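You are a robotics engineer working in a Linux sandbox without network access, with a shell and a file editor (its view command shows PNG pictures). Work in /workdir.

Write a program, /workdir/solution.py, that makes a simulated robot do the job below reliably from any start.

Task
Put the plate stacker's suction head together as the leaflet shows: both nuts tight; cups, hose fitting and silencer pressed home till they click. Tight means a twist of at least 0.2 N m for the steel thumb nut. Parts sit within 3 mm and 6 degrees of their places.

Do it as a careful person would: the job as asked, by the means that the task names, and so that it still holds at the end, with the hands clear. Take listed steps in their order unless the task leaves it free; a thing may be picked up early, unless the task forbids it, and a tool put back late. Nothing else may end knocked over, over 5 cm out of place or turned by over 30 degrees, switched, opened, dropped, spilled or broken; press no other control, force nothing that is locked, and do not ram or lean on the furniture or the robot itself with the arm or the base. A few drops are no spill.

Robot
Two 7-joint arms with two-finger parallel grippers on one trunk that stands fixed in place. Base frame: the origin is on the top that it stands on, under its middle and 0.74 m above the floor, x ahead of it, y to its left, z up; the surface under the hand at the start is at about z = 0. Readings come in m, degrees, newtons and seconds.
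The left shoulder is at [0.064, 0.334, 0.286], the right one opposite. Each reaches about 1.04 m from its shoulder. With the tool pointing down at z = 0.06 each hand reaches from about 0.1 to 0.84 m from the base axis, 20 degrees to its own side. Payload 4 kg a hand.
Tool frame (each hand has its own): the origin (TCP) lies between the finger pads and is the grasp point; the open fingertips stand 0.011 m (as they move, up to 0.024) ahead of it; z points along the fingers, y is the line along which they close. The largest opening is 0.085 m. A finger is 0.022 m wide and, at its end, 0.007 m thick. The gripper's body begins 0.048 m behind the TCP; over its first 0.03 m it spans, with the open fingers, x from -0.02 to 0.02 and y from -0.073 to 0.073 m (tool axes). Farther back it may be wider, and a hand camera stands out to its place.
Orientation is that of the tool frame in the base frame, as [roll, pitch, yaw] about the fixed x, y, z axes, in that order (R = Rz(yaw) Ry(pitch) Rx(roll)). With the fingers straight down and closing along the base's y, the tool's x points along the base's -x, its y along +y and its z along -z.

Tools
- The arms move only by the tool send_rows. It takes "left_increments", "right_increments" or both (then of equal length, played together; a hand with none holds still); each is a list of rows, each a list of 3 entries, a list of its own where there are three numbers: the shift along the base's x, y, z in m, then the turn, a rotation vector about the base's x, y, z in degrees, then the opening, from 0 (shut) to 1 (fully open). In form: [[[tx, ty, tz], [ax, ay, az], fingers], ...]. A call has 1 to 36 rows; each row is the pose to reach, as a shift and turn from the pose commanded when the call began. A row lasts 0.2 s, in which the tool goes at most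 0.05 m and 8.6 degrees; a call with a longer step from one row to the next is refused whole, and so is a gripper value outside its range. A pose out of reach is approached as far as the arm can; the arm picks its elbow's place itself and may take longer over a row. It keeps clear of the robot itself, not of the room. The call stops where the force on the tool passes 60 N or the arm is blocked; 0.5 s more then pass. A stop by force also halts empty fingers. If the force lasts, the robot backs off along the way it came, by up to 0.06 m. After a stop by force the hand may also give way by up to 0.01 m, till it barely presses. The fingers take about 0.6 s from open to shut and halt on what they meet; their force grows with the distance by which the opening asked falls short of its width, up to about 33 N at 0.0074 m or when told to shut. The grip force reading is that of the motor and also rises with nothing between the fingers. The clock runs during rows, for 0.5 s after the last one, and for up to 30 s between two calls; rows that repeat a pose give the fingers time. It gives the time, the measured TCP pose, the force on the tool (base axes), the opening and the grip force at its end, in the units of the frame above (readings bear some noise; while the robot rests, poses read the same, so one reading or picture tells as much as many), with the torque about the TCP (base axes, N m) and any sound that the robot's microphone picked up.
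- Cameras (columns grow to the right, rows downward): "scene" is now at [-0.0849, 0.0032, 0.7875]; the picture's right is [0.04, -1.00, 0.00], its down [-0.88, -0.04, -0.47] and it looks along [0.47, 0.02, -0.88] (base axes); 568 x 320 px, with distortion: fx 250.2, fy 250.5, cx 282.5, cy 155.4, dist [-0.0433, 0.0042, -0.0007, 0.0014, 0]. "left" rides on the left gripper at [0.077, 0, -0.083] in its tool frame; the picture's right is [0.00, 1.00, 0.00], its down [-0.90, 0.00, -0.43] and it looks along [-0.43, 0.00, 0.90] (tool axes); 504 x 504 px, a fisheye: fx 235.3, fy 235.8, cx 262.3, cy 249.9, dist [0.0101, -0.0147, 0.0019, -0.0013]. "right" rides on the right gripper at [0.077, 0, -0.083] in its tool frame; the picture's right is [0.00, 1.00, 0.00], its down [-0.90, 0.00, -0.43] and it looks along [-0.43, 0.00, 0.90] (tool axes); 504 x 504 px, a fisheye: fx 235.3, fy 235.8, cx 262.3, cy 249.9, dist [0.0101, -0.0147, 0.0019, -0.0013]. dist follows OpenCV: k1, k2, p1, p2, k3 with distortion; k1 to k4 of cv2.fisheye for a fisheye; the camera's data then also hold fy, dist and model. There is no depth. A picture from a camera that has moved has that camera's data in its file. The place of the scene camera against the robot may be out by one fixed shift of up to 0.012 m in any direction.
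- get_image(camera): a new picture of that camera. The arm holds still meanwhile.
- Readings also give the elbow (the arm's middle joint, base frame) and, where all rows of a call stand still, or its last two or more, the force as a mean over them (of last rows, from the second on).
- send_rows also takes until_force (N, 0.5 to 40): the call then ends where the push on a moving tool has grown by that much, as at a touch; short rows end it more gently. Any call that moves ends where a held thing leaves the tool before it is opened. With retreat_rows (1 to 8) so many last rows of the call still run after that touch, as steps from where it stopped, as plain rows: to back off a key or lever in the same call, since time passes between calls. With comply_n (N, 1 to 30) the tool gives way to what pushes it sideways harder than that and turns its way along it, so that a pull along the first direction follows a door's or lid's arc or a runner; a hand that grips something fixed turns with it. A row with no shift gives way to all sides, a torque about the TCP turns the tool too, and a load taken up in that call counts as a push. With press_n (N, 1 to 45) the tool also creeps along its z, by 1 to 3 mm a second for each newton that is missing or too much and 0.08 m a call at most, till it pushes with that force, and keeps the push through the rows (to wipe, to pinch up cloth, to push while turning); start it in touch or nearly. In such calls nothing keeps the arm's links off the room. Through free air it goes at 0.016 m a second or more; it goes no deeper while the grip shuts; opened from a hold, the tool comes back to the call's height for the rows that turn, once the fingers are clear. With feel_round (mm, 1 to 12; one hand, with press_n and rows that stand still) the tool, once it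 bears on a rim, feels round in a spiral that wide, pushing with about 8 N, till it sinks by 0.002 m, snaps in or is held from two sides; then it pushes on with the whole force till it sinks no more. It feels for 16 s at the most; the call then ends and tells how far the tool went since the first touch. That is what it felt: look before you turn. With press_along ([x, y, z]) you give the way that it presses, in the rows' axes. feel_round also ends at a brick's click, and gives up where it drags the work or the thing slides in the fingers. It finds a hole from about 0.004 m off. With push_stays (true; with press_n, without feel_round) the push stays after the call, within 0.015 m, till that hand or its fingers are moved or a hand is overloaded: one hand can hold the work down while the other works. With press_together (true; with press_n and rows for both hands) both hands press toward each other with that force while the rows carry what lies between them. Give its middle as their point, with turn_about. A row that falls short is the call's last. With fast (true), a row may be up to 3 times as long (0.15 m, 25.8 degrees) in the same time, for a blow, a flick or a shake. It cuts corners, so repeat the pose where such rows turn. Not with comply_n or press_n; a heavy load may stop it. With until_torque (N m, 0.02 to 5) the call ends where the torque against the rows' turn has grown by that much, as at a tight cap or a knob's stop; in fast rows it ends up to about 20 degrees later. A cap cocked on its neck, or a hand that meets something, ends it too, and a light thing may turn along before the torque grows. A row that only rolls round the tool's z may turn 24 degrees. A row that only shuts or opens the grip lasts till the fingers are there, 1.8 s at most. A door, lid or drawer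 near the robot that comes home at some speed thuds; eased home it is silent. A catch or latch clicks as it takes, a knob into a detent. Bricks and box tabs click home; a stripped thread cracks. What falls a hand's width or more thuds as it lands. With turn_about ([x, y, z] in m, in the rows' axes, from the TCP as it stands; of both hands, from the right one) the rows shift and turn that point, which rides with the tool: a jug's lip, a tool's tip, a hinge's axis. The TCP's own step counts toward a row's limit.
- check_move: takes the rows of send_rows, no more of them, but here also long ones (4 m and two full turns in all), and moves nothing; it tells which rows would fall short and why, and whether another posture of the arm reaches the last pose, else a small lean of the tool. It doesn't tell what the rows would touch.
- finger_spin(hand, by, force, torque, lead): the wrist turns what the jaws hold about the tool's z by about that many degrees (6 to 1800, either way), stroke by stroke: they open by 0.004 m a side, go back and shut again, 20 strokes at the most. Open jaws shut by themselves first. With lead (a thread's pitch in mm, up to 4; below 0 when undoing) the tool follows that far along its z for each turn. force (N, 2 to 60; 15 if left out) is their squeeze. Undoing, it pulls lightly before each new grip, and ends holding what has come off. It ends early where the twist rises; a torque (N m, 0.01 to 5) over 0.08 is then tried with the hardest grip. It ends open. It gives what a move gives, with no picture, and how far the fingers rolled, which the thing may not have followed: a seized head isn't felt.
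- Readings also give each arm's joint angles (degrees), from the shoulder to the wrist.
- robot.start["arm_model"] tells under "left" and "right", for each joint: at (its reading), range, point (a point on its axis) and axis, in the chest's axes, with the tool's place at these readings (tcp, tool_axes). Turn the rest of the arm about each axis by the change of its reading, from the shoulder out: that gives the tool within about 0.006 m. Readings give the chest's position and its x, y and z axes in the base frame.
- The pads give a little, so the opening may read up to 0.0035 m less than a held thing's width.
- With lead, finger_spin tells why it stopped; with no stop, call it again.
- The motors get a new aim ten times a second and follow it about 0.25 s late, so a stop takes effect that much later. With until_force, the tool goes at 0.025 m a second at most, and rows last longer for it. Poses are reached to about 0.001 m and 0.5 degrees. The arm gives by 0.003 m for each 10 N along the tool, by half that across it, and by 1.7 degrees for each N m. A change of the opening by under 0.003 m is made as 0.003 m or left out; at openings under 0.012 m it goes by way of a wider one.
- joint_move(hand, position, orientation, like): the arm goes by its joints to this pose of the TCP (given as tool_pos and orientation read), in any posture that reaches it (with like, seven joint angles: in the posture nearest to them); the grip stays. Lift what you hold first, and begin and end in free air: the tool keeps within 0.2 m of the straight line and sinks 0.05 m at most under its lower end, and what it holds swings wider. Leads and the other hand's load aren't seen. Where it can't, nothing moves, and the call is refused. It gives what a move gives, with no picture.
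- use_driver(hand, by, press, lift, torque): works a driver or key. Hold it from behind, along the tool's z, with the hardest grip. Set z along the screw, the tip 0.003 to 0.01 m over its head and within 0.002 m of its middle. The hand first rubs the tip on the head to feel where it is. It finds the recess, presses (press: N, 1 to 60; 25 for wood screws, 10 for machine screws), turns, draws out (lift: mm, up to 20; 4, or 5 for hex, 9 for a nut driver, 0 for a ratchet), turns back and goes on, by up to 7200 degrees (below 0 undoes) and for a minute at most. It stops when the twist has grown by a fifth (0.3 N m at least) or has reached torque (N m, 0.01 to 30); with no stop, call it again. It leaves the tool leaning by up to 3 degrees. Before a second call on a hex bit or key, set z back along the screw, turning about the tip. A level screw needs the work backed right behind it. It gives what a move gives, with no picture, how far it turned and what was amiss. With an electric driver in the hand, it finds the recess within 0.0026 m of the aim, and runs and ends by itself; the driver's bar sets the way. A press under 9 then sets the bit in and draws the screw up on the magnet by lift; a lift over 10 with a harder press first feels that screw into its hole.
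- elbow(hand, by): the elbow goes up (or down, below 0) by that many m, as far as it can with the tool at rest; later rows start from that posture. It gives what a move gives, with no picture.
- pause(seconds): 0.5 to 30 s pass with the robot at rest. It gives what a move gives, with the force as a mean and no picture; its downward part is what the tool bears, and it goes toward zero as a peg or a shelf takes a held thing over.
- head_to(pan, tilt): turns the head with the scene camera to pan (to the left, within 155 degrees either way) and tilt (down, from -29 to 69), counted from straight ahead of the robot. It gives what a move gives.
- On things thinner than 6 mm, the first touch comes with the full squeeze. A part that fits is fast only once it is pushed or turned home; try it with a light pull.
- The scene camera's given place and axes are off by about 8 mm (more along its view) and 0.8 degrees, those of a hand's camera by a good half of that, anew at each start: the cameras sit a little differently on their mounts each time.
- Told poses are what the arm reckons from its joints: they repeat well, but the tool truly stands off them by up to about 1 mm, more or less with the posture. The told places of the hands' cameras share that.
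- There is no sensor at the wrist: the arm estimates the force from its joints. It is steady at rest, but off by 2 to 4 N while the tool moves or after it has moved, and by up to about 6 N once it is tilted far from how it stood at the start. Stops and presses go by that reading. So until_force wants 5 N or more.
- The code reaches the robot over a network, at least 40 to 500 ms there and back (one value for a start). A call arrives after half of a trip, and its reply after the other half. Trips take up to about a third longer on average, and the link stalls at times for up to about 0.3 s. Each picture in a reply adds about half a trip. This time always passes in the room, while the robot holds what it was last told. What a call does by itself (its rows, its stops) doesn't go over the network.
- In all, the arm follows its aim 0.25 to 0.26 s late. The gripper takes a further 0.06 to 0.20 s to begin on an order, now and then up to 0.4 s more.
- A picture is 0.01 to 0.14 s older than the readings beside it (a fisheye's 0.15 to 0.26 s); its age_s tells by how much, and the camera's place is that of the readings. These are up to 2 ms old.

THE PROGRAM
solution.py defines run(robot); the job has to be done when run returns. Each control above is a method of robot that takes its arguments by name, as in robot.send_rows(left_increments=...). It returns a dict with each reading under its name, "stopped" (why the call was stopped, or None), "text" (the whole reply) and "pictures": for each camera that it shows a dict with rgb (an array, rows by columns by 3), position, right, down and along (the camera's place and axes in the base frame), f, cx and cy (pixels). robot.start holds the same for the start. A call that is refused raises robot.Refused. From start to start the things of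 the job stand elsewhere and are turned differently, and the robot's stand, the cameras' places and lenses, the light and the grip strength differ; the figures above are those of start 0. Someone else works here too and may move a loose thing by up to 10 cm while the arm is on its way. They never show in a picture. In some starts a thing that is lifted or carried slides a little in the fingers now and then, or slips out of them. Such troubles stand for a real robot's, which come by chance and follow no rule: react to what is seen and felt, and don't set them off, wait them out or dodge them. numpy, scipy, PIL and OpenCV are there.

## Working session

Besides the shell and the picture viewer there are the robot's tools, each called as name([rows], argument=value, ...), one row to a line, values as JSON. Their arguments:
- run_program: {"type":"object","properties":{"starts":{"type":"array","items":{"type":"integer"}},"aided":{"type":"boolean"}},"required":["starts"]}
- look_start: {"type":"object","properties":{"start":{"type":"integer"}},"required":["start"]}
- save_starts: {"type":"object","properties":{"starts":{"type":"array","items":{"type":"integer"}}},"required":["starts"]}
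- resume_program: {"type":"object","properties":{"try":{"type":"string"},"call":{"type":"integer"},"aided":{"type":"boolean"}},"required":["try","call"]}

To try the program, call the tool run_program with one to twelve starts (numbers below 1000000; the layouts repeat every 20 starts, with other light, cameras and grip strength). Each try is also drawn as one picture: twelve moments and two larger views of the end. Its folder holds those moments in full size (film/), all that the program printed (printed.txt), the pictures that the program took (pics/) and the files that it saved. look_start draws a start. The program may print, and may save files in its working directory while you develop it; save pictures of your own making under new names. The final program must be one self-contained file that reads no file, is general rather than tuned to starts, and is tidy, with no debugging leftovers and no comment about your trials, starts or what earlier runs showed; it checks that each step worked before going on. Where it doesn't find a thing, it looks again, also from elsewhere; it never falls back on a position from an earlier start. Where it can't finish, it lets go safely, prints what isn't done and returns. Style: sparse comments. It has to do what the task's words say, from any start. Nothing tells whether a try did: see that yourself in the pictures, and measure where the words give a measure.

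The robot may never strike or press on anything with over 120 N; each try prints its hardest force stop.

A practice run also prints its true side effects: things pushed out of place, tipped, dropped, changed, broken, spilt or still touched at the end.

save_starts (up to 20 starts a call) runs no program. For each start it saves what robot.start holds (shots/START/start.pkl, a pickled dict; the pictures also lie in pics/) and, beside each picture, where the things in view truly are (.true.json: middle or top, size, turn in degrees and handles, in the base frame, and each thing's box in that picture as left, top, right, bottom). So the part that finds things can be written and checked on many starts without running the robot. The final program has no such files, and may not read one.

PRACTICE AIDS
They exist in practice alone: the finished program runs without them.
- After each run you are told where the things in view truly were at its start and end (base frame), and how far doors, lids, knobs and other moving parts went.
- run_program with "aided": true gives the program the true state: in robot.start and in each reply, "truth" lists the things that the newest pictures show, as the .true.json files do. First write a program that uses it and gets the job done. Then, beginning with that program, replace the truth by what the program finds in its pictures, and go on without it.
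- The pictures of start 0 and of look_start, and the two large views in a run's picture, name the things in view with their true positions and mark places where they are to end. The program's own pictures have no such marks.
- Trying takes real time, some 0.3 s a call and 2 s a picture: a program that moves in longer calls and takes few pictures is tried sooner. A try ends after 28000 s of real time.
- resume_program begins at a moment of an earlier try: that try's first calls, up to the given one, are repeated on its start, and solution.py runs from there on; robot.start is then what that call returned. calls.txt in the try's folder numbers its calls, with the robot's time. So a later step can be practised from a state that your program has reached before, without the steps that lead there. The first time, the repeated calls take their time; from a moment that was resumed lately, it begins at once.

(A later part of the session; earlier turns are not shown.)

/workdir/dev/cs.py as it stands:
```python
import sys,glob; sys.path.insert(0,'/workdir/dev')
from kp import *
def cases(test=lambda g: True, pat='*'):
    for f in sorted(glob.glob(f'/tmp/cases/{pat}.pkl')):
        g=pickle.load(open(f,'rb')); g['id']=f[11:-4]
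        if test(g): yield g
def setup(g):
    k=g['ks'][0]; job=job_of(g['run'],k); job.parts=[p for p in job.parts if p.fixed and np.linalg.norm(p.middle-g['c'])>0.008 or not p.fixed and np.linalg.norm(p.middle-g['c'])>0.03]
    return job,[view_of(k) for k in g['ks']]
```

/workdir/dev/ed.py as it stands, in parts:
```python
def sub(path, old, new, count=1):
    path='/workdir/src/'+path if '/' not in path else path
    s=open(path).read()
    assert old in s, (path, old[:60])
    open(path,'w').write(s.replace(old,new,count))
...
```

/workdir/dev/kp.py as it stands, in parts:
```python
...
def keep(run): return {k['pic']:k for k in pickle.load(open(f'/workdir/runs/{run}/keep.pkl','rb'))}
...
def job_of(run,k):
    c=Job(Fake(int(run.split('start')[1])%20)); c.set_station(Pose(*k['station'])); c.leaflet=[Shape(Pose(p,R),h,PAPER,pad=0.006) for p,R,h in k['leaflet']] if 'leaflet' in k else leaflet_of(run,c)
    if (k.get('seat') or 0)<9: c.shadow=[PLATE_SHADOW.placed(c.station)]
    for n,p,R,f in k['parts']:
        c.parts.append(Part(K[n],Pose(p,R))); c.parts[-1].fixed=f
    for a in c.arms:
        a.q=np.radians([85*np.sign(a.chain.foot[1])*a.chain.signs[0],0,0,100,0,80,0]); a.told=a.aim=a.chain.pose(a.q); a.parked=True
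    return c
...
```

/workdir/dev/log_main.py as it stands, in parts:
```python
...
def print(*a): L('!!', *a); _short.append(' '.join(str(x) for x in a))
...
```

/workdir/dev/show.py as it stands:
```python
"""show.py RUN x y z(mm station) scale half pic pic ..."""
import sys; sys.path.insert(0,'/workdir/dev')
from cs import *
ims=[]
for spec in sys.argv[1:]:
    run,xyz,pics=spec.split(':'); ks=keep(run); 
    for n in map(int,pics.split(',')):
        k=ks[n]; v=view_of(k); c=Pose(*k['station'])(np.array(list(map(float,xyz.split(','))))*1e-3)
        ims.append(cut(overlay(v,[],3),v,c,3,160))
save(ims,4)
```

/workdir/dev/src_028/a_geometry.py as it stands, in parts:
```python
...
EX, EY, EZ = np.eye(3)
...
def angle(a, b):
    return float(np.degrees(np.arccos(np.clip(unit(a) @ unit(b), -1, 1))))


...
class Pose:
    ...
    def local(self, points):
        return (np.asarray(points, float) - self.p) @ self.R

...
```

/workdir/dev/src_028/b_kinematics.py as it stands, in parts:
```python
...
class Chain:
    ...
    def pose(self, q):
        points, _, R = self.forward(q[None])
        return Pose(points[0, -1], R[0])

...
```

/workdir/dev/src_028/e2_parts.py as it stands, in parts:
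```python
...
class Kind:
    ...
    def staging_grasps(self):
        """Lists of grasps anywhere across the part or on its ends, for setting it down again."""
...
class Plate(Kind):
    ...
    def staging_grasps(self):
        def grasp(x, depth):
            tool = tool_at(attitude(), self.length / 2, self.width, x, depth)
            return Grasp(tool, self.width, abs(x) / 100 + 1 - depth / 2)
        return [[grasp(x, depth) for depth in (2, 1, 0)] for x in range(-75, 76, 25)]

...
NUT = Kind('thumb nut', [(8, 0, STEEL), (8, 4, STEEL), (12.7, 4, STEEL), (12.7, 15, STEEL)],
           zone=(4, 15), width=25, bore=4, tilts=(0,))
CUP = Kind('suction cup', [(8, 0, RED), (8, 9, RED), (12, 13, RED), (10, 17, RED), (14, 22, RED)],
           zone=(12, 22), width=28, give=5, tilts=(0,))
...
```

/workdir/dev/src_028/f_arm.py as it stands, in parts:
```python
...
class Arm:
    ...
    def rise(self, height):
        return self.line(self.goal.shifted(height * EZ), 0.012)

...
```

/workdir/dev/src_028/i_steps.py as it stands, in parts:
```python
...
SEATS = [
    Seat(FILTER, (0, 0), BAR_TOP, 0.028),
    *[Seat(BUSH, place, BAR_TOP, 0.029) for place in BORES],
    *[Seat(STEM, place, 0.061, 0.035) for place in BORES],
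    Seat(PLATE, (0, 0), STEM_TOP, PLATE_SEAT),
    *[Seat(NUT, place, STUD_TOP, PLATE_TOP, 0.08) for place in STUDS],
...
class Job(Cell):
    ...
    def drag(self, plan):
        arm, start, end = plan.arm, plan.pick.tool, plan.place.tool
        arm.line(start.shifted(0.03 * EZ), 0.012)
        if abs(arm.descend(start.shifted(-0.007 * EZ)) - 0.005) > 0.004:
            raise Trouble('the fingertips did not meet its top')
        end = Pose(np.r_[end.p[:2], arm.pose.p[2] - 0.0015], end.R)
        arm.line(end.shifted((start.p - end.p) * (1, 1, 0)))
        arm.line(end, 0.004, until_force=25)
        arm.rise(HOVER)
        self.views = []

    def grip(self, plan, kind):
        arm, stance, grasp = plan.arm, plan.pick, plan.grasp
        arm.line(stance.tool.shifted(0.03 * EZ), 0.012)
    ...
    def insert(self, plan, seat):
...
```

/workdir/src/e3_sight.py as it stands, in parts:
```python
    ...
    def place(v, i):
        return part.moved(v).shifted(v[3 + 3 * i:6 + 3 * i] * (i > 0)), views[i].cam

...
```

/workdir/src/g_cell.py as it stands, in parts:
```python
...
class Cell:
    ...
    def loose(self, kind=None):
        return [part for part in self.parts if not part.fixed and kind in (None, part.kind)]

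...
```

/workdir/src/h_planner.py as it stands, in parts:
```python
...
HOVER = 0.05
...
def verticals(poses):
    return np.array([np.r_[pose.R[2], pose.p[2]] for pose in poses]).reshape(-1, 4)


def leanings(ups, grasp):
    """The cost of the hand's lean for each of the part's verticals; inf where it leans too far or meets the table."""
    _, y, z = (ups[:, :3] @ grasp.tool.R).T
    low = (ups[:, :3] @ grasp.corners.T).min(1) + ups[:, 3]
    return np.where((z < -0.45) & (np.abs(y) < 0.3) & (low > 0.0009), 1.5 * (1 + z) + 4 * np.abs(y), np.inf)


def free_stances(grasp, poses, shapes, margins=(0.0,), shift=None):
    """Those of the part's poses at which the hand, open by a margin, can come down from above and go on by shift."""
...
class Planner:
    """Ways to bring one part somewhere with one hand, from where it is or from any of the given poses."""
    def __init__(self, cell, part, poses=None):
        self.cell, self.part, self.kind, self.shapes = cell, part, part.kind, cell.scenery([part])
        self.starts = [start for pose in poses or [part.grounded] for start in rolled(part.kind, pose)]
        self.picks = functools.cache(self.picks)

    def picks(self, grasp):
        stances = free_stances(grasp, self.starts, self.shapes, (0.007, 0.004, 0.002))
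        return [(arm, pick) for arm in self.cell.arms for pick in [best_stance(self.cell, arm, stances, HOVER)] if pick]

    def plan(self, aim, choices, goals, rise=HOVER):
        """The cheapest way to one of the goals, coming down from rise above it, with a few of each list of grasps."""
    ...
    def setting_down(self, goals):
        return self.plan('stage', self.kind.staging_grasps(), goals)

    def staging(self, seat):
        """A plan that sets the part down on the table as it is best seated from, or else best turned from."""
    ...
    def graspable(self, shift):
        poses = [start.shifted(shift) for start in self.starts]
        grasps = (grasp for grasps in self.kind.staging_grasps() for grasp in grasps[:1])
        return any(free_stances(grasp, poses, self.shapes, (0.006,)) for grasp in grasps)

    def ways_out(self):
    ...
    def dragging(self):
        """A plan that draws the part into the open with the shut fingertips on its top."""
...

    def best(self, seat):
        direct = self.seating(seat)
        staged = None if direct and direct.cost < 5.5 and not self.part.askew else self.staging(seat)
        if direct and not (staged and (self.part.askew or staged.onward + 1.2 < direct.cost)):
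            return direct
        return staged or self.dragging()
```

```bash
cd /workdir && cat dev/drop_main.py dev/log_main.py; (for s in 1 2 3 4; do timeout 500 python dev/t_drag.py $s 14 > /tmp/td$s.txt 2>&1 & done; wait; cat /tmp/td?.txt)
```

```text
CAP = 4500
TRIES = 9
_S['tail'] = 2
SALT = 6
_P = {FILTER: .9, BUSH: .22, STEM: .4, PLATE: .45, NUT: 1.0, CUP: .3, FITTING: .6, SILENCER: .6}
_P_OFF = 0.15
_grip = Job.grip
def _grip2(job, plan, kind):
    _grip(job, plan, kind)
    rng, arm = _S['rng'], plan.arm
    if _S.pop('drop', False):
        u = rng.uniform(-0.3, 1.0)
        if u > 0:
            if not job.other(arm).parked: job.park(job.other(arm))
            way = [arm.q] + job.waypoints(arm, plan.place.q)
            s = min(u, 1) * (len(way) - 1); i = min(int(s), len(way) - 2)
            try: job.follow(arm, way[i] + (s - i) * (way[i + 1] - way[i]))
            except Trouble:
                if not arm.held: raise
        L('## DROP', kind.name, round(u, 2), mm(arm.pose.p - job.station.p))
        arm.held = None
        arm.set_width(arm.width + 0.012 + 2 * kind.give); arm.set_width(0)
        raise Trouble('it slipped out of the fingers')
Job.grip = _grip2
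_lower = Job.lower
def _lower2(job, arm, tool, depth):
    rng = _S['rng']
    if rng.random() < _P_OFF:
        y = unit(tool.R[:, 1] * (1, 1, 0)); a, b = rng.uniform(-3.5, 3.5), rng.uniform(-1, 1)
        L('## OFF', round(a, 1), round(b, 1)); tool = tool.shifted(MM * (a * np.cross(y, EZ) + b * y))
    return _lower(job, arm, tool, depth)
Job.lower = _lower2
_fit3 = Job.fit
def _fit4(job, seat):
    if 'rng' not in _S: _S['rng'] = np.random.default_rng([SALT, int(abs(job.station.p.sum()) * 1e7)])
    _S['drop'] = _S['rng'].random() < _P[seat.kind]
    _S['looks'] = 0
    try: _fit3(job, seat)
    except (Trouble, _GiveUp) as t:
        L('## FAILED', seat.kind.name); _S.setdefault('lost', []).append(seat.kind.name)
        if seat.kind in (BUSH, PLATE): raise Trouble('DEV lost')
        job.recover()
Job.fit = _fit4
_scan = Job.scan
def _scan2(job, *a, **k):
    if job.failed:
        _S['looks'] += 1
        if _S['looks'] > 16: raise _GiveUp()
    return _scan(job, *a, **k)
Job.scan = _scan2
class _GiveUp(BaseException): pass
_run3 = run
def run(robot):
    _run3(robot); _b.print('lost', _S.get('lost'))


NAMES = {'hose fitting': FITTING, 'dust filter': FILTER, 'guide bush': BUSH, 'plunger stem': STEM, 'steel thumb nut': NUT, 'suction cup': CUP, 'keeper plate': PLATE, 'silencer': SILENCER}
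import time as _t, pickle as _p, builtins as _b, traceback as _tb
_log = []
def L(*a): _log.append(' '.join(str(x) for x in a))
def print(*a): L('!!', *a); _short.append(' '.join(str(x) for x in a))
_short = []
def mm(v): return np.round(np.asarray(v) * 1e3, 1).tolist()
_S = dict(n=0, truth=None, pics=0, keep=[])
def _wrap(owner, name, after):
    f = owner[name] if isinstance(owner, dict) else getattr(owner, name)
    def g(*a, **k):
        r = f(*a, **k); after(r, *a, **k); return r
    if isinstance(owner, dict): owner[name] = g
    else: setattr(owner, name, g)
def _call(r, arm, control, aim, **k):
    _S['n'] += 1
    extra = {x: str(r[x])[-150:].split('; the commanded')[0].replace('the force on the tool changed by as much as was asked', 'F') if x != 'stopped' else str(r[x]).split('; the commanded')[0].replace('the force on the tool changed by as much as was asked', 'F')[:200] for x in r if not x.startswith(('stops so', 'stopped ', 'left_', 'right_', 'chest', 'head')) and x not in ('pictures', 'truth', 'text', 't') and 'joints allow' not in x and r[x]}
    opts = {x: v for x, v in k.items() if x not in ('hand', 'position', 'orientation', 'like', 'press_along') and 'increments' not in x}
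    if control != 'joint_move' or extra:
        L(f"  c{_S['n']} t{r['t']:.0f} {arm.side[0]} {control[:9]} {opts or ''} p{mm(arm.pose.p - _S['job'].station.p) if _S['job'].station else ''} F{np.round(r[arm.side + '_wrist_force']).tolist()} w{arm.width * 1e3:.1f}", extra or '')
_wrap(Arm, 'call', _call)
class _Cap(BaseException): pass
CAP = 3000
_acall = Arm.call
def _acall2(arm, control, aim, **k):
    if arm.reply['t'] > CAP: raise _Cap()
    try: return _acall(arm, control, aim, **k)
    except Refusal as e:
        L('  refused', arm.side, str(e)[:230], np.degrees(arm.q).round().tolist(), np.round(k.get('like', [])).tolist()); raise
Arm.call = _acall2
def _near(kind, p):
    t = [x for x in _S['truth'] or [] if NAMES.get(x['name']) is kind]
    if not t: return ''
    x = min(t, key=lambda x: np.linalg.norm(p - x['centre']))
    return f"truth-belief {mm(x['centre'] - p)} tilt {x['tilt']}"
def _look(v, job, arm):
    L(f"  c{_S['n']} pic {_S['pics']} {arm.side}")
    if arm.held:
        p = Part(arm.held.kind, arm.pose * arm.held.pose); L('   in hand', _near(p.kind, p.middle))
    _S['keep'].append(dict(picture=_S['picture'], truth=_S['truth'], pic=_S['pics'], cam=(v.cam.p, v.cam.R), tool=(v.tool.p, v.tool.R), width=v.width,
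        robot=[(s.pose.p, s.pose.R, s.half, s.round) for s in v.robot], held=arm.held and (arm.held.kind.name, arm.held.pose.p, arm.held.pose.R),
        station=job.station and (job.station.p, job.station.R), seat=_S.get('seat'), leaflet=[(s.pose.p, s.pose.R, s.half) for s in job.leaflet], mishaps=len(job.failed), n=_S['n'], parts=[(p.kind.name, p.pose.p, p.pose.R, p.fixed) for p in job.parts]))
_wrap(Cell, 'look', _look)
_wrap(globals(), 'measure', lambda r, views, part, *a: L('   measured', part.kind.name, mm(part.middle - _S['job'].station.p), 'tilt', round(angle(part.pose.axis, EZ)), 'share', round(r, 2), 'askew' * bool(part.askew), _near(part.kind, part.middle)))
_wrap(Planner, 'best', lambda r, planner, seat: L('   plan', r and f"{r.arm.side} {r.aim} tilt {angle(r.grasp.tool.axis, -EZ):.0f} short {r.grasp.short * 1e3:.1f} low {r.grasp.low * 1e3:.1f} open {r.pick.opening * 1e3:.0f} cost {r.cost:.1f}" + (f' onward {r.onward:.1f} to {mm(r.place.part.p - planner.cell.station.p)} {r.place.part.axis.round(1)}' if r.aim != 'seat' else '')))
_wrap(globals(), 'bar_offset', lambda r, *a: np.abs(r).max() > 0.001 and L('   bar offset', mm(r)))
def _shows(r, view, part, shapes):
    t = Part(part.kind, part.pose); share = refine([view], t, shapes, np.r_[0.0007, 0.0007, 0.002, np.radians([1, 1, 0.3])], (2.5, 1.5))
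    if r or abs(part.middle[2] - 0.0385) > 0.001: L('   shows', r, round(share, 2), mm(t.middle - part.middle), _near(part.kind, part.middle))
_wrap(globals(), 'shows_at', _shows)
_wrap(Cell, 'examine', lambda r, job, s: L('   examined', s.kind.name, mm(s.middle - job.station.p), '->', r and (r.kind.name, mm(r.middle - job.station.p), 'tilt', round(angle(r.pose.axis, EZ)), 'askew' * bool(r.askew)), _near((r or s).kind, (r or s).middle)))
_wrap(Cell, 'scan', lambda r, job, kind, p, *a: L('   scanned', mm(p - job.station.p), [(q.kind.name[-4:], np.round(mm(q.middle - job.station.p)).tolist()) for q in job.loose(kind)]))
_wrap(Job, 'lower', lambda r, *a: L('   left', mm(r)))
_wrap(Job, 'survey', lambda r, job: L('station', mm(job.station.p), [mm(a.bias) for a in job.arms], collections.Counter(p.kind.name for p in job.parts)))
_fit = Job.fit
def _fit2(job, seat):
    _S['seat'] = SEATS.index(seat); L('==', seat.kind.name, mm(seat.pose.p), 'cpu', round(_t.process_time())); return _fit(job, seat)
Job.fit = _fit2
_init = Job.__init__
def _init2(job, robot):
    _S['job'] = job; _init(job, robot)
Job.__init__ = _init2
_run = run
def run(robot):
    class Proxy:
        def __getattr__(s, k): return getattr(robot, k)
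        def get_image(s, camera):
            r = robot.get_image(camera=camera); _S['n'] += 1; _S['pics'] += 1
            _S['truth'], _S['picture'] = r.get('truth'), r['pictures'][camera]; return r
    t = _t.time()
    try: _run(Proxy())
    except _Cap: print('DEV TIME CAP')
    except Exception: print(_tb.format_exc())
    finally:
        open('log.txt', 'w').write('\n'.join(_log) + '\n')
        for k in _S['keep']: k['picture'] = {a: b for a, b in k['picture'].items()}
        _p.dump(_S['keep'], open('keep.pkl', 'wb'))
        _b.print('\n'.join(_short[-_S.get('tail', 8):]), '| t', round(max(a.reply['t'] for a in _S['job'].arms)), 'calls', _S['n'], 'real', round(_t.time() - t), 'cpu', round(_t.process_time()))
Counter({('stage', ''): 13, ('seat', ''): 1})
suction cup [195. -54.  28.] [-0.  -1.   0.3] drag [-65.   0.   0.] then stage 9 s
hose fitting [ -12. -170.   18.] [-0.7 -0.7  0. ] drag [-65.   0.   0.] then stage 11 s
Counter({('stage', ''): 11, ('drag', ' stage'): 2, ('seat', ''): 1})
thumb nut [-78. 301.  27.] [-0.9  0.5  0. ] drag [-65.   0.   0.] then stage 11 s
Counter({('stage', ''): 10, ('seat', ''): 3, ('drag', ' stage'): 1})
plunger stem [-87. 274.  13.] [ 0.9 -0.5 -0.1] drag [-50.  87.   0.] then seat 11 s
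Counter({('stage', ''): 11, ('seat', ''): 2, ('drag', ' seat'): 1})
```

```bash
cd /workdir && cat dev/sec.py; grep -n "drag\|examined\|!!" runs/028_start716/log.txt | tail -22 | cut -c1-220; echo; grep -n "drag\|examined\|!!" runs/028_start705/log.txt | tail -14 | cut -c1-220
```

```text
import re,sys
run,pat=sys.argv[1:3]; a=int(sys.argv[3]); b=int(sys.argv[4])
for s in open(f'/workdir/runs/{run}/log.txt').read().split('\n== '):
    if re.search(pat,s):
        out=[l for l in s.split('\n') if not re.match(r'  c\d+ t\d+ . send_rows  p.* w[\d.]+ $',l)]
        txt=''
        for l in out[a:b]:
            m=re.match(r'  c\d+ pic (\d+) (.)',l)
            txt+=f' #{m[1]}{m[2]}' if m else '\n'+l.replace('truth-belief','T').replace(', ',' ').replace('.0 ',' ').replace("'",'')[:170].strip()
        print(txt)
640:   plan left drag tilt 25 short 0.0 low -9.3 open 0 cost 0.6 onward 20.0 to [161.7, -5.1, 12.4] [ 1.  0. -0.]
657:   examined thumb nut [233.3, -24.7, 12.7] -> ('thumb nut', [236.8, -22.6, 10.0], 'tilt', 22, 'askew') truth-belief [-3.1, 1.9, 2.0] tilt 90
663:   examined thumb nut [235.7, -23.3, 9.4] -> ('thumb nut', [231.9, -21.7, 12.8], 'tilt', 90, '') truth-belief [1.8, 1.0, -0.8] tilt 90
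664:   plan right drag tilt 25 short 0.0 low -9.3 open 0 cost 1.0 onward 20.0 to [161.6, -5.0, 12.8] [ 1.  0. -0.]
668:   plan right drag tilt 25 short 0.0 low -9.3 open 0 cost 0.7 onward 20.0 to [162.1, -4.8, 12.7] [ 1.  0. -0.]
721:!! suction cup: it slipped out of the fingers
729:   examined suction cup [1.8, -167.2, 11.3] -> ('suction cup', [1.8, -167.2, 11.3], 'tilt', 0, '') truth-belief [0.9, 0.5, -0.3] tilt 0
818:   examined hose fitting [89.8, -149.9, 8.3] -> ('hose fitting', [89.8, -149.9, 8.3], 'tilt', 90, '') 
828:!! hose fitting: it slipped out of the fingers
836:   examined hose fitting [68.4, -184.6, 8.1] -> ('hose fitting', [68.4, -184.6, 8.1], 'tilt', 90, '') 
850:!! hose fitting: it slipped out of the fingers
858:   examined hose fitting [201.3, 38.6, 8.3] -> ('hose fitting', [201.3, 38.7, 8.3], 'tilt', 90, '') 
877:   examined hose fitting [150.3, 99.0, 8.4] -> ('hose fitting', [150.3, 99.0, 8.4], 'tilt', 90, '') 
905:   examined silencer [112.4, -298.2, 8.7] -> ('silencer', [112.4, -298.2, 8.7], 'tilt', 90, '') 
919:!! silencer: it slipped out of the fingers
927:   examined silencer [156.9, -136.4, 8.9] -> ('silencer', [156.9, -136.4, 8.9], 'tilt', 90, '') 
938:!! silencer: it slipped out of the fingers
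948:   examined silencer [-47.0, -127.8, 8.3] -> ('silencer', [-47.2, -130.5, 16.6], 'tilt', 90, '') 
949:   plan left drag tilt 0 short 0.0 low 0.0 open 0 cost 0.7 onward 20.0 to [-107.1, -151.9, 16.5] [-0.2  1.   0. ]
953:   plan left drag tilt 0 short 0.0 low 0.0 open 0 cost 0.6 onward 20.0 to [-106.9, -152.7, 17.0] [-0.2  1.   0. ]
965:   examined silencer [-173.8, -122.1, 8.4] -> ('silencer', [-173.8, -122.1, 8.4], 'tilt', 90, '') 
999:!! The suction head is assembled.

865:   examined suction cup [4.9, 23.8, 84.1] -> ('suction cup', [4.9, 23.8, 84.1], 'tilt', 73, '') truth-belief [-0.0, -0.6, -0.1] tilt 78
866:   plan left drag tilt 25 short 0.0 low -9.3 open 0 cost 6.0 onward 20.0 to [-92.0, 8.5, 81.0] [ 0.  -1.   0.3]
871:!! suction cup: there is no way to take it
881:   examined suction cup [5.4, 23.9, 83.8] -> ('suction cup', [5.3, 23.9, 83.8], 'tilt', 73, '') truth-belief [-0.4, -0.7, 0.2] tilt 78
882:   plan left drag tilt 25 short 0.0 low -9.3 open 0 cost 7.4 onward 20.0 to [-91.6, 8.6, 80.7] [ 0.  -1.   0.3]
887:!! suction cup: there is no way to take it
897:   examined suction cup [4.8, 24.1, 84.5] -> ('suction cup', [4.8, 24.1, 84.5], 'tilt', 73, '') truth-belief [0.2, -0.8, -0.5] tilt 78
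899:!! suction cup: none was found that can be taken
906:   examined hose fitting [-118.7, -107.4, 8.3] -> ('hose fitting', [-118.7, -107.4, 8.3], 'tilt', 90, '') 
920:!! hose fitting: it slipped out of the fingers
928:   examined hose fitting [-151.7, -73.9, 8.4] -> ('hose fitting', [-151.7, -73.9, 8.4], 'tilt', 90, '') 
966:!! silencer: it slipped out of the fingers
974:   examined silencer [-105.9, 32.6, 9.1] -> ('silencer', [-105.9, 32.6, 9.1], 'tilt', 90, '') 
1000:!! The suction head is assembled.
```

```bash
cd /workdir && sed -n 625,700p runs/028_start716/log.txt | cut -c1-200; cat src/c_shapes.py | sed -n 1,164p
```

```text
   scanned [149.8, -300.1, 0.0] []
  c655 pic 115 left
   scanned [0.1, 100.0, 0.0] []
  c657 pic 116 left
   scanned [150.1, 99.9, 0.0] []
  c659 pic 117 left
   scanned [299.9, -100.2, 0.0] [(' nut', [237.0, -22.0, 8.0])]
  c661 pic 118 left
  c663 pic 119 left
  c665 pic 120 left
   examined thumb nut [237.2, -22.1, 7.7] -> ('thumb nut', [232.8, -21.6, 12.3], 'tilt', 90, '') truth-belief [-0.0, 1.0, -0.3] tilt 90
   plan left drag tilt 25 short 0.0 low -9.3 open 0 cost 1.1 onward 20.0 to [162.5, -4.9, 12.3] [ 1.  0. -0.]
  c666 t1506 l send_rows  p[205.9, 0.0, 95.8] F[0.0, -0.0, -1.0] w0.0 
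  c668 pic 121 left
   measured thumb nut [232.0, -21.9, 12.4] tilt 90 share 0.77  truth-belief [0.7, 1.2, -0.4] tilt 90
   plan left drag tilt 25 short 0.0 low -9.3 open 0 cost 0.6 onward 20.0 to [161.7, -5.1, 12.4] [ 1.  0. -0.]
  c670 t1526 l send_rows  p[207.2, -21.2, 69.0] F[1.0, -1.0, -0.0] w0.0 
  c671 t1529 l send_rows {'until_force': 8} p[207.8, -22.7, 37.5] F[0.0, 0.0, 1.0] w0.0 {'stopped': 'stopped in row 13 (left hand): F'}
  c672 t1530 l send_rows  p[206.8, -21.7, 37.4] F[-0.0, -1.0, 2.0] w0.0 
  c673 t1534 l send_rows {'until_force': 25} p[144.1, -4.2, 36.4] F[0.0, 0.0, -0.0] w0.0 
  c674 t1536 l send_rows  p[143.6, -4.5, 86.0] F[-0.0, -1.0, -1.0] w0.0 
  c676 t1540 l send_rows  p[75.9, -8.7, 172.5] F[0.0, 0.0, -0.0] w85.2 
  c677 pic 122 left
   scanned [161.7, -5.1, 0.0] []
  c679 pic 123 left
   scanned [149.9, -100.1, 0.0] []
  c681 pic 124 left
   scanned [150.1, 99.9, 0.0] []
  c683 pic 125 left
  c685 pic 126 left
  c692 pic 127 right
  c694 pic 128 right
   examined thumb nut [233.3, -24.7, 12.7] -> ('thumb nut', [236.8, -22.6, 10.0], 'tilt', 22, 'askew') truth-belief [-3.1, 1.9, 2.0] tilt 90
   scanned [299.9, -100.2, 0.0] [(' nut', [237.0, -23.0, 10.0])]
   plan None
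  c696 pic 129 right
  c698 pic 130 right
  c700 pic 131 right
   examined thumb nut [235.7, -23.3, 9.4] -> ('thumb nut', [231.9, -21.7, 12.8], 'tilt', 90, '') truth-belief [1.8, 1.0, -0.8] tilt 90
   plan right drag tilt 25 short 0.0 low -9.3 open 0 cost 1.0 onward 20.0 to [161.6, -5.0, 12.8] [ 1.  0. -0.]
  c701 t1609 r send_rows  p[197.1, -0.7, 101.0] F[1.0, -0.0, 2.0] w0.0 
  c703 pic 132 right
   measured thumb nut [232.4, -21.6, 12.6] tilt 90 share 0.78  truth-belief [1.4, 0.9, -0.6] tilt 90
   plan right drag tilt 25 short 0.0 low -9.3 open 0 cost 0.7 onward 20.0 to [162.1, -4.8, 12.7] [ 1.  0. -0.]
  c705 t1626 r send_rows  p[207.4, -21.6, 69.4] F[1.0, 1.0, 2.0] w0.0 
  c706 t1629 r send_rows {'until_force': 8} p[207.9, -21.4, 37.4] F[0.0, -1.0, 2.0] w0.0 {'stopped': 'stopped in row 13 (right hand): F'}
  c707 t1630 r send_rows  p[207.9, -21.2, 37.3] F[-1.0, -1.0, 6.0] w0.0 
  c708 t1634 r send_rows {'until_force': 25} p[145.3, -5.0, 35.9] F[2.0, -0.0, 1.0] w0.0 
  c709 t1636 r send_rows  p[144.8, -4.6, 85.4] F[1.0, -0.0, -2.0] w0.0 
  c711 t1640 r send_rows  p[88.6, -45.4, 177.9] F[0.0, 2.0, 0.0] w85.2 
  c712 pic 133 right
   scanned [162.1, -4.8, 0.0] []
  c714 pic 134 right
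   scanned [149.9, -100.1, 0.0] []
## FAILED thumb nut
  c715 t1646 r send_rows  p[76.8, -140.8, 218.3] F[1.0, 1.0, -1.0] w85.2 
== suction cup [17.0, 36.0, 91.0] cpu 283
   plan left seat tilt 0 short 0.0 low 13.0 open 42 cost 0.8
  c716 t1648 l send_rows  p[-200.9, 678.9, 343.1] F[1.0, 1.0, -0.0] w41.6 
  c722 pic 135 left
   measured suction cup [-42.1, -217.0, 31.1] tilt 0 share 0.63  truth-belief [0.9, 0.3, -0.1] tilt 0
   plan left seat tilt 0 short 0.0 low 13.0 open 42 cost 0.1
  c724 t1667 l send_rows  p[-42.2, -216.7, 87.1] F[1.0, 1.0, -0.0] w41.6 
  c725 t1670 l send_rows {'until_force': 10} p[-42.0, -217.3, 56.4] F[0.0, 0.0, -1.0] w41.6 
  c726 t1671 l send_rows  p[-42.0, -217.3, 56.8] F[0.0, 0.0, -1.0] w41.6 
  c727 t1672 l send_rows  p[-41.9, -217.4, 56.8] F[-0.0, 0.0, -1.0] w26.4 
  c728 t1674 l send_rows  p[-42.2, -217.1, 107.4] F[1.0, 0.0, -2.0] w27.6 
  c731 pic 136 left
   in hand truth-belief [0.6, 0.8, 0.2] tilt 0
  c732 t1679 l send_rows  p[17.2, 35.4, 148.7] F[0.0, 1.0, -1.0] w27.6 
  c733 t1681 l send_rows {'until_force': 8} p[17.2, 35.2, 129.2] F[0.0, 2.0, 7.0] w27.6 
   left 1.4
  c734 t1683 l send_rows {'press_n': 12} p[17.3, 34.8, 129.1] F[0.0, 3.0, 11.0] w27.6 
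  c735 t1684 l send_rows {'press_n': 18} p[17.2, 34.8, 127.9] F[-2.0, 4.0, 18.0] w27.6 {'heard': 'snap'}
  c736 t1686 l send_rows  p[17.0, 35.2, 127.7] F[1.0, 1.0, -1.0] w33.6 
  c737 t1688 l send_rows  p[16.9, 35.8, 170.0] F[0.0, 1.0, -2.0] w33.6 


# ---------------------------------------------------------------- shapes of the robot and the station

TABLE, STEEL, DARK, PLEATS, BRASS, BRONZE, BLUE, RED, SHADE, HOLE, PAPER, OTHER = range(12)


class Shape:
    """A box, or a cylinder about its z axis when round. A pad widens it for collision checks."""

    def __init__(self, pose, half, skin=OTHER, round=False, pad=0.0):
        self.pose, self.half, self.skin, self.round, self.pad = pose, np.array(half, float), skin, round, pad

    def placed(self, pose):
        return Shape(pose * self.pose, self.half, self.skin, self.round, self.pad)

    def distance(self, points):
        d = np.abs(self.pose.local(points))
        if self.round:
            d = np.stack([np.hypot(d[..., 0], d[..., 1]), d[..., 2]], -1) - self.half[1:]
        else:
            d = d - self.half
        return np.linalg.norm(np.maximum(d, 0), axis=-1) + np.minimum(d.max(-1), 0) - self.pad

    def hit(self, origin, rays):
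        """How far each ray runs before it meets the shape."""
        o, d = self.pose.local(origin), rays @ self.pose.R + 1e-12
        a, b = (-self.half - o) / d, (self.half - o) / d
        near, far = np.minimum(a, b).max(-1), np.maximum(a, b).min(-1)
        if self.round:
            k = d[..., 0] ** 2 + d[..., 1] ** 2
            mid = -(d[..., :2] @ o[:2]) / k
            span = mid ** 2 - (o[:2] @ o[:2] - self.half[0] ** 2) / k
            root = np.sqrt(np.maximum(span, 0))
            near, far = np.maximum(near, mid - root), np.minimum(far, mid + root)
        return np.where((near < far) & (near > 0), near, np.inf)

    def surface(self, spacing):
        counts = np.ceil(2 * self.half / spacing).astype(int) + 1
        grid = np.stack(np.meshgrid(*[np.linspace(-1, 1, n) for n in counts]), -1).reshape(-1, 3)
        grid = grid[np.abs(grid).max(1) == 1]
        if self.round:
            grid[:, :2] /= np.maximum(np.hypot(grid[:, :1], grid[:, 1:2]), 1)
        return self.pose(grid * self.half)


def block(x, y, z, skin=OTHER, pad=0.0):
    """A box from its ranges in mm."""
    ranges = np.array([x, y, z]) * MM
    return Shape(Pose(ranges.mean(1)), np.ptp(ranges, axis=1) / 2, skin, pad=pad)


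def rod(a, b, radius, skin=OTHER, pad=0.0):
    a, b = np.array(a, float), np.array(b, float)
    return Shape(Pose((a + b) / 2, frame_of(b - a)), [radius, radius, np.linalg.norm(b - a) / 2], skin, True, pad)


def top_of(shape):
    return shape.pose.p[2] + np.abs(shape.pose.R[2]) @ shape.half


def clearance(shapes, points, radii=0.0, enough=0.03):
    """Least gap between the shapes and each set of spheres; points has the shape (sets, spheres, 3)."""
    radii = np.broadcast_to(radii, points.shape[:-1])
    gaps = np.full(points.shape[:-1], enough)
    low, high = points.min((0, 1)), points.max((0, 1))
    for shape in shapes:
        reach = np.abs(shape.pose.R) @ shape.half + shape.pad + enough
        a, b = shape.pose.p - reach, shape.pose.p + reach
        if (a > high + radii.max()).any() or (b < low - radii.max()).any():
            continue
        near = (points[..., 2] - radii < b[2]) & (points[..., 1] + radii > a[1]) & (points[..., 1] - radii < b[1])
        gaps[near] = np.minimum(gaps[near], shape.distance(points[near]) - radii[near])
    return gaps.min(-1)


def fingertip(width):
    """How far the fingertips stand ahead of the TCP."""
    return np.sqrt(0.0575 ** 2 - (width / 2 - 0.0057) ** 2) - 0.033


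def gripper_shapes(width):
    """The pads first, then the linkage and the palm, in tool axes."""
    h, tip = width / 2 / MM, fingertip(width) / MM
    swing = 0.8 * (1 - h / 42.5) - 0.13
    crank = (30.6 + 31.8 * np.cos(swing), -83 + 31.8 * np.sin(swing))
    pads = [block((-11, 11), (h, h + 7), (tip - 38, tip)), block((-9, 9), (h + 7, h + 12.5), (tip - 38, tip - 6))]
    links = [block((-14, 14), (h + 1, h + 16), (tip - 52, tip - 38))]
    knee = (h + 25.5, tip - 50.5)
    for a, b, wide in (((13.2, -77), (h + 7.5, tip - 44), 19.5), (crank, knee, 18), ((h + 9, tip - 41), knee, 14)):
        a, b = np.array([0, *a]) * MM, np.array([0, *b]) * MM
        along = unit(b - a)
        pose = Pose((a + b) / 2, np.column_stack([EX, np.cross(along, EX), along]))
        links.append(Shape(pose, [wide * MM, 0.0065, np.linalg.norm(b - a) / 2 + 0.004]))
    half_turn = Pose(R=about_z(180))
    return (pads + [s.placed(half_turn) for s in pads],
            links + [s.placed(half_turn) for s in links] + [block((-20, 20), (-25, 25), (-100, -48))])


@functools.lru_cache(64)
def gripper_spheres(width):
    pads, links = gripper_shapes(width)
    groups = [(s.surface(0.0056), 0.0) for s in pads] + [(s.surface(0.014), 0.002) for s in links]
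    groups += [([(0, y, -0.082) for y in (-0.028, 0.028)], 0.022),
               (circle((0, 0, -0.086), 0.053, 24)[0], 0.002), (circle((0, 0, -0.103), 0.037, 10)[0], 0.017),
               ([(0, 0, -0.138)], 0.054), ([(0, 0, z) for z in np.arange(-0.17, -0.31, -0.022)], 0.044),
               ([(0.084, 0, -0.1)], 0.028), ([(0.053, 0, -0.112)], 0.02),
               ([(0.056, y, -0.158) for y in (-0.03, 0, 0.03)], 0.027)]
    return np.vstack([g for g, _ in groups]), np.concatenate([np.full(len(g), r) for g, r in groups])


def limb_spheres(points):
    """Spheres along the upper arm and the forearm, from joint points of shape (n, 8, 3)."""
    upper, fore = np.linspace(0.35, 1, 8)[:, None], np.linspace(0.1, 1, 9)[:, None]
    shoulder, elbow, wrist = points[:, 1:2], points[:, 3:4], points[:, 5:6]
    centres = [shoulder * (1 - upper) + elbow * upper, elbow * (1 - fore) + wrist * fore]
    return np.concatenate(centres, 1), np.r_[np.full(8, 0.06), np.linspace(0.06, 0.05, 9)]


POST = [rod((0, 0, 0), (0, 0, 0.09), 0.055, pad=0.003), block((-130, 66), (-28, 28), (88, 107), pad=0.004),
        rod((0, 0, 0.1), (-0.11, 0, 0.8), 0.03, pad=0.01)]
BEHIND_POST = block((-900, -100), (-1, 1), (0, 1200))
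UNSEEN = [block((-2000, 2000), (-2000, 2000), (-100, 120)), block((400, 2000), (-2000, 2000), (0, 230)),
          block((650, 2000), (-2000, 2000), (0, 2000))]

# The station in its own frame: the origin is on the table under the middle of the manifold bar.
BAR_TOP = 0.052
PLATE_SEAT = 0.067
PLATE_TOP = 0.073
STUD_TOP = 0.0855
STEM_TOP = 0.1
BORES = [(x, y) for x in (0.017, -0.017) for y in (0.036, -0.036)]
STUDS = [(0.0, 0.078), (0.0, -0.078)]
AIR_IN, EXHAUST = (0.0, 0.119), (0.0, -0.119)
PLATE_REST = Pose((0.1, 0.26, 0.012), about_z(90))
STEM_RACK = [(0.004, 0.217 + 0.042 * k, 0.006) for k in range(4)]
TABLE_TOP = block((-350, 435), (-610, 610), (-100, 0), TABLE)
PLATE_SHADOW = block((68, 132), (200, 320), (-1, 0.1), STEEL)
FIXTURES = [
    TABLE_TOP,
    block((-400, 480), (620, 2000), (-100, 10)),
    block((475, 600), (-2000, 2000), (-100, 1500)),
    block((-52, 52), (-150, 150), (0, 8), BLUE),
    block((-32, 32), (-135, 135), (8, 52), STEEL),
    block((-64, 24), (196, 364), (0, 32), STEEL), block((-64, 24), (184, 376), (0, 4), STEEL),
    block((-64, 24), (-364, -196), (0, 20), STEEL), block((-64, 24), (-376, -184), (0, 4), STEEL),
    block((68, 132), (200, 208), (0, 12), STEEL), block((68, 132), (312, 320), (0, 12), STEEL),
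    block((90, 110), (208, 312), (0, 4), STEEL),
    block((-29, -14), (98, 134), (51, 52.1), PAPER), block((-29, -14), (-134, -98), (51, 52.1), PAPER),
    *[block((-44, 44), (y - 14, y + 14), (8, 38), BLUE) for y in (-99, 99)],
    *[rod((-0.049, y, 0.023), (0.049, y, 0.023), 0.005, STEEL) for y in (-0.099, 0.099)],
    *[rod((x, y, BAR_TOP), (x, y, top), radius, STEEL)
      for x, y in STUDS for top, radius in ((PLATE_SEAT, 0.008), (STUD_TOP, 0.004))],
    *[rod((x, y, 0.028), (x, y, BAR_TOP + 0.0002), radius, HOLE)
      for places, radius in (([(0, 0)], 0.0115), (BORES, 0.0085), ([AIR_IN, EXHAUST], 0.0053)) for x, y in places],
    *[rod((-0.044, y, 0.006), (-0.044, y, 0.0322), 0.0085, HOLE) for _, y, _ in STEM_RACK],
]


def leaflet_shapes(pose, spare=0.0):
    """The leaflet and the stand behind it; pose is the middle of its lower edge."""
    face = pose * Pose(R=turn(np.radians(30) * EY))
    half = 210 + spare / MM
    return [block((0, 150), (-half, half), (0, 300), PAPER, 0.006 + spare).placed(face)]
```

```bash
cd /workdir && cat > dev/t_drag2.py <<'EOF'
import sys,time; sys.path.insert(0,'/workdir/dev')
from cs import *
for run,pic,kind in (('028_start716',121,NUT),('028_start716',132,NUT),('028_start705',156,CUP),('028_start705',161,CUP)):
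    ks=keep(run)
    k=ks[pic]; job=job_of(run,k)
    ref=job.station((.233,-.021,.012) if kind is NUT else (.005,.023,.084))
    part=min(job.loose(kind),key=lambda p:np.linalg.norm(p.middle-ref),default=None)
    if part is None: print(run,pic,'no part'); continue
    print(run,pic,np.round(job.station.local(part.middle)*1e3),np.round(part.pose.axis,2))
    t=time.time(); pl=Planner(job,part).best(SEATS[k['seat']]); t=time.time()-t
    print('  ',pl and (pl.aim,pl.arm.side,round(angle(pl.grasp.tool.axis,-EZ)),round(pl.grasp.low*1e3,1),np.round(job.station.local(pl.pick.part.p)*1e3),np.round(job.station.local(pl.pick.tool.p)*1e3),np.round(pl.pick.tool.axis,2),np.round((pl.place.tool.p-pl.pick.tool.p)*1e3)),round(t))
    print('   leaflet',[(np.round(job.station.local(s.pose((-s.half[0],0,-s.half[2])))*1e3)) for s in job.leaflet])
EOF
python dev/t_drag2.py; python dev/show.py 028_start716:233,-21,12:118,119,120,121,131,132
```

```text
028_start716 121 [233. -21.  12.] [ 1.    0.01 -0.  ]
   ('drag', 'right', 25, np.float64(0.0), array([233., -21.,  26.]), array([233., -21.,  53.]), array([ 0.11, -0.41, -0.91]), array([-63.,  17.,   0.])) 5
   leaflet [array([236.,  60.,   0.])]
028_start716 132 [232. -22.  13.] [ 1.    0.01 -0.  ]
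   ('drag', 'right', 25, np.float64(0.0), array([232., -22.,  27.]), array([232., -21.,  53.]), array([ 0.11, -0.41, -0.91]), array([-63.,  17.,   0.])) 5
   leaflet [array([236.,  60.,   0.])]
028_start705 156 [ 6. 24. 84.] [ 0.05 -0.96  0.29]
   None 31
   leaflet [array([228., -12.,   0.])]
028_start705 161 no part
```

View /tmp/m.png

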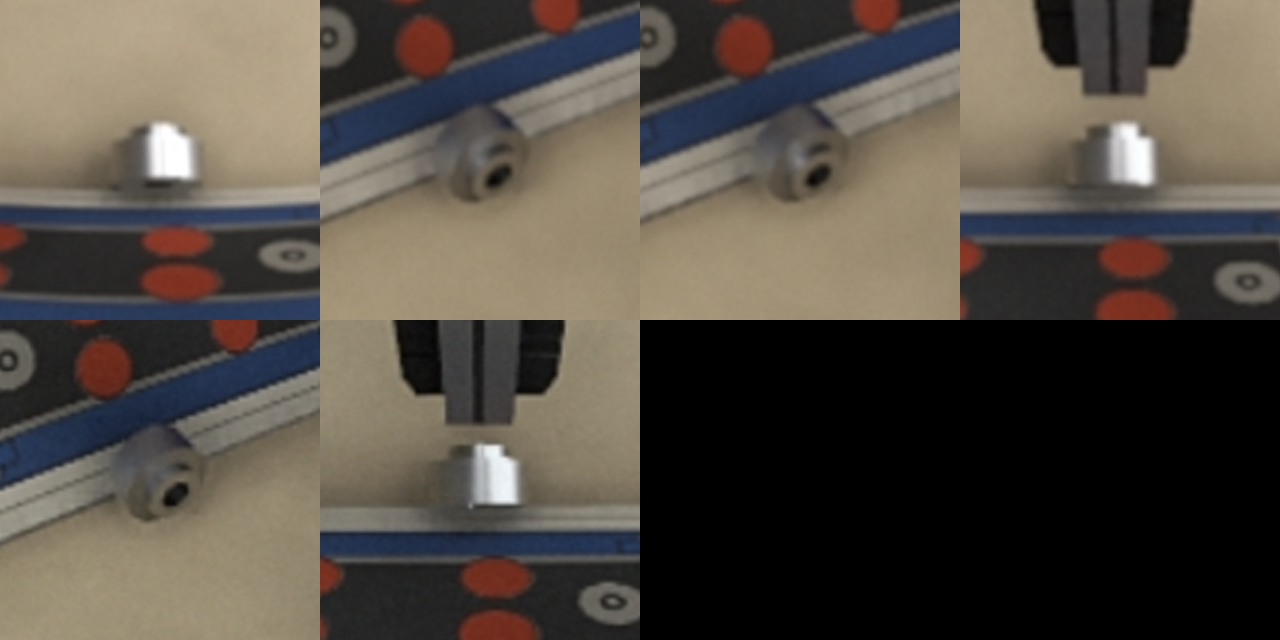

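```bash
cd /workdir && cat > dev/t_drag3.py <<'EOF'
import sys,time; sys.path.insert(0,'/workdir/dev')
from cs import *
for run,pic,kind in (('028_start716',121,NUT),('028_start705',156,CUP)):
    ks=keep(run)
    k=ks[pic]; job=job_of(run,k)
    ref=job.station((.233,-.021,.012) if kind is NUT else (.005,.023,.084))
    part=min(job.loose(kind),key=lambda p:np.linalg.norm(p.middle-ref),default=None)
    print([(p.kind.name,np.round(job.station.local(p.middle)*1e3).tolist()) for p in job.parts if p.kind is CUP])
    P=Planner(job,part); t=time.time(); n=0; ups=verticals(P.starts)
    for li,gs in enumerate(kind.staging_grasps()):
        ok=[]
        for i,g in enumerate(gs):
            if not np.isfinite(leanings(ups,g).min()): continue
            n+=1
            if free_stances(g,P.starts,P.shapes,(0.002,)): ok.append((i,round(g.cost,2),len(P.picks(g))))
        if ok: print(li,round(angle(gs[0].tool.axis,-EZ)),len(gs),round(gs[0].width*1e3),ok)
    print(n,time.time()-t)
EOF
python dev/t_drag3.py
```

```text
[('suction cup', [-42.0, -217.0, 31.0]), ('suction cup', [-42.0, -301.0, 31.0]), ('suction cup', [-42.0, -343.0, 31.0]), ('suction cup', [-42.0, -259.0, 31.0])]
700 6.187597990036011
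[('suction cup', [17.0, 36.0, 102.0]), ('suction cup', [17.0, -36.0, 102.0]), ('suction cup', [-17.0, 36.0, 102.0]), ('suction cup', [6.0, 24.0, 84.0])]
19 60 24 27 [(19, np.float64(0.61), 2), (22, np.float64(0.84), 2)]
59 60 24 27 [(19, np.float64(0.61), 2), (23, np.float64(0.84), 2)]
1770 29.650594234466553
```

```bash
cd /workdir && cat > /tmp/e.py <<'EOF'
import sys; sys.path.insert(0,'/workdir/dev')
from ed import *
f='h_planner.py'
sub(f,"""        self.picks = functools.cache(self.picks)
""","""        self.holds, self.picks = self.kind.staging_grasps(), functools.cache(self.picks)
""")
sub(f,"return self.plan('stage', self.kind.staging_grasps(), goals)","return self.plan('stage', self.holds, goals)")
sub(f,"""        grasps = (grasp for grasps in self.kind.staging_grasps() for grasp in grasps[:1])
        return any(free_stances(grasp, poses, self.shapes, (0.006,)) for grasp in grasps)
""","""        return any(free_stances(grasps[0], poses, self.shapes, (0.006,)) for grasps in self.holds if grasps)
""")
sub(f,"""    def best(self, seat):
""","""    def freeing(self, seat):
        \"\"\"A plan that stages a hemmed-in part with whichever of all the grasps has room.\"\"\"
        self.holds = [[g for g in gs if free_stances(g, self.starts, self.shapes, (0.002,))] for gs in self.holds]
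        return self.staging(seat)

    def best(self, seat):
""")
sub(f,"return staged or self.dragging()","return staged or self.dragging() or self.freeing(seat)")
f='i_steps.py'
sub(f,"""        arm.rise(HOVER)
        self.views = []

    def grip""","""        arm.rise(HOVER)
        self.views = []
        self.failed.append(start)

    def grip""")
EOF
python /tmp/e.py && ./build.sh && sed -i "s/,('028_start705',161,CUP)//; s/('028_start716',132,NUT),//" dev/t_drag2.py && python dev/t_drag2.py
```

```text
028_start716 121 [233. -21.  12.] [ 1.    0.01 -0.  ]
   ('drag', 'right', 25, np.float64(0.0), array([233., -21.,  26.]), array([233., -21.,  53.]), array([ 0.11, -0.41, -0.91]), array([-63.,  17.,   0.])) 5
   leaflet [array([236.,  60.,   0.])]
028_start705 156 [ 6. 24. 84.] [ 0.05 -0.96  0.29]
   ('stage', 'right', 60, np.float64(13.2), array([ 5., 34., 81.]), array([  7.,   5., 105.]), array([-0.01,  0.23, -0.97]), array([ 120., -165.,  -70.])) 64
   leaflet [array([228., -12.,   0.])]
```

```bash
cd /workdir; ls runs/028_start716 | head; sed -n '660,668p' runs/028_start716/calls.txt | cut -c1-200; grep -n "^station" runs/028_start716/log.txt runs/028_start705/log.txt; sed -n 858,868p runs/028_start705/log.txt | cut -c1-160; head -30 dev/phys2_main.py; ls runs | tail -3
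```

```text
calls.txt
film
film.png
keep.pkl
log.txt
pics
printed.txt
solution.py
660 1480.3 s get_image
661 1483.6 s joint_move
662 1483.7 s get_image
663 1495.4 s joint_move
664 1495.6 s get_image
665 1497.0 s joint_move
666 1497.2 s get_image
667 1506.0 s send_rows
668 1518.9 s joint_move
runs/028_start716/log.txt:17:station [289.3, -40.3, -0.0] [[0.0, 0.0, 0.3], [-1.6, 0.3, -0.1]] Counter({'plunger stem': 4, 'guide bush': 2, 'thumb nut': 2, 'suction cup': 2, 'keeper plate': 1, 'dust filter': 1, 'hose fitting': 1})
runs/028_start705/log.txt:17:station [290.1, 59.8, -0.0] [[0.0, 0.0, 0.4], [0.7, -1.1, 0.0]] Counter({'plunger stem': 4, 'guide bush': 3, 'thumb nut': 2, 'suction cup': 2, 'keeper plate': 1, 'silencer': 1, 'hose fitting': 1})
  c870 pic 181 left
   shows False 0.2 [0.1, 0.1, 0.1] truth-belief [33.7, -0.7, 0.0] tilt 0
  c872 pic 182 left
   scanned [4.0, 6.7, 0.0] [(' cup', [5.0, 22.0, 84.0])]
  c874 pic 183 left
  c876 pic 184 left
  c878 pic 185 left
   examined suction cup [4.9, 23.8, 84.1] -> ('suction cup', [4.9, 23.8, 84.1], 'tilt', 73, '') truth-belief [-0.0, -0.6, -0.1] tilt 78
   plan left drag tilt 25 short 0.0 low -9.3 open 0 cost 6.0 onward 20.0 to [-92.0, 8.5, 81.0] [ 0.  -1.   0.3]
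  c879 t2281 l send_rows  p[41.5, 44.7, 172.8] F[-0.0, -3.0, -1.0] w0.0 
  c881 pic 186 left


def brief(r, side):
    keys = [k for k in r if not k.startswith(('left_', 'right_', 'chest', 'head')) and k not in ('pictures', 'truth', 'text', 't', 'stopped') and 'joints allow' not in k]
    return f"t{r['t']:.0f} z {r[side + '_tool_pos']} F {r[side + '_wrist_force']} w {r[side + '_grip_width']} " + str({k: str(r[k])[:110] for k in keys})

NAMES = {'hose fitting': FITTING, 'dust filter': FILTER, 'guide bush': BUSH, 'plunger stem': STEM, 'steel thumb nut': NUT, 'suction cup': CUP, 'keeper plate': PLATE}

def from_truth(truth):
    parts = []
    for t in truth:
        k = NAMES.get(t['name'])
        if k: parts.append(Part(k, Pose(np.array(t['centre']) - k.length / 2 * EZ, about_z(t['yaw']) if k is PLATE else np.eye(3))))
    return parts

def show(robot, arm, kind):
    r = robot.get_image(camera=arm.side)
    print('   truth', [(t['centre'], t['tilt']) for t in r.get('truth', []) if NAMES.get(t['name']) is kind])
    return r

def do(c, kind, xy, seat, rim, force=8, tilts=(0, 15, -15, 30, -30, 45, -45)):
    import time
    part = next(p for p in c.parts if p.kind is kind and not p.fixed)
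    goal = c.station * Pose((*xy, seat), about_z(90))
    rise = rim - seat + 0.03
    t0 = time.process_time()
    plan = make_plan(c, part, [goal], rise, tilts, c.arms)
    arm, g = plan.arm, plan.grasp
    print('==', kind.name, arm.side, 'tilt', g.tilt, 'low', round(g.low, 4), 'cost', round(plan.cost, 2), 'cpu', round(time.process_time() - t0, 1))
    c.travel(arm, plan.pick.q); arm.set_width(plan.pick.opening)
028_start716
028_start718
028_start719
```

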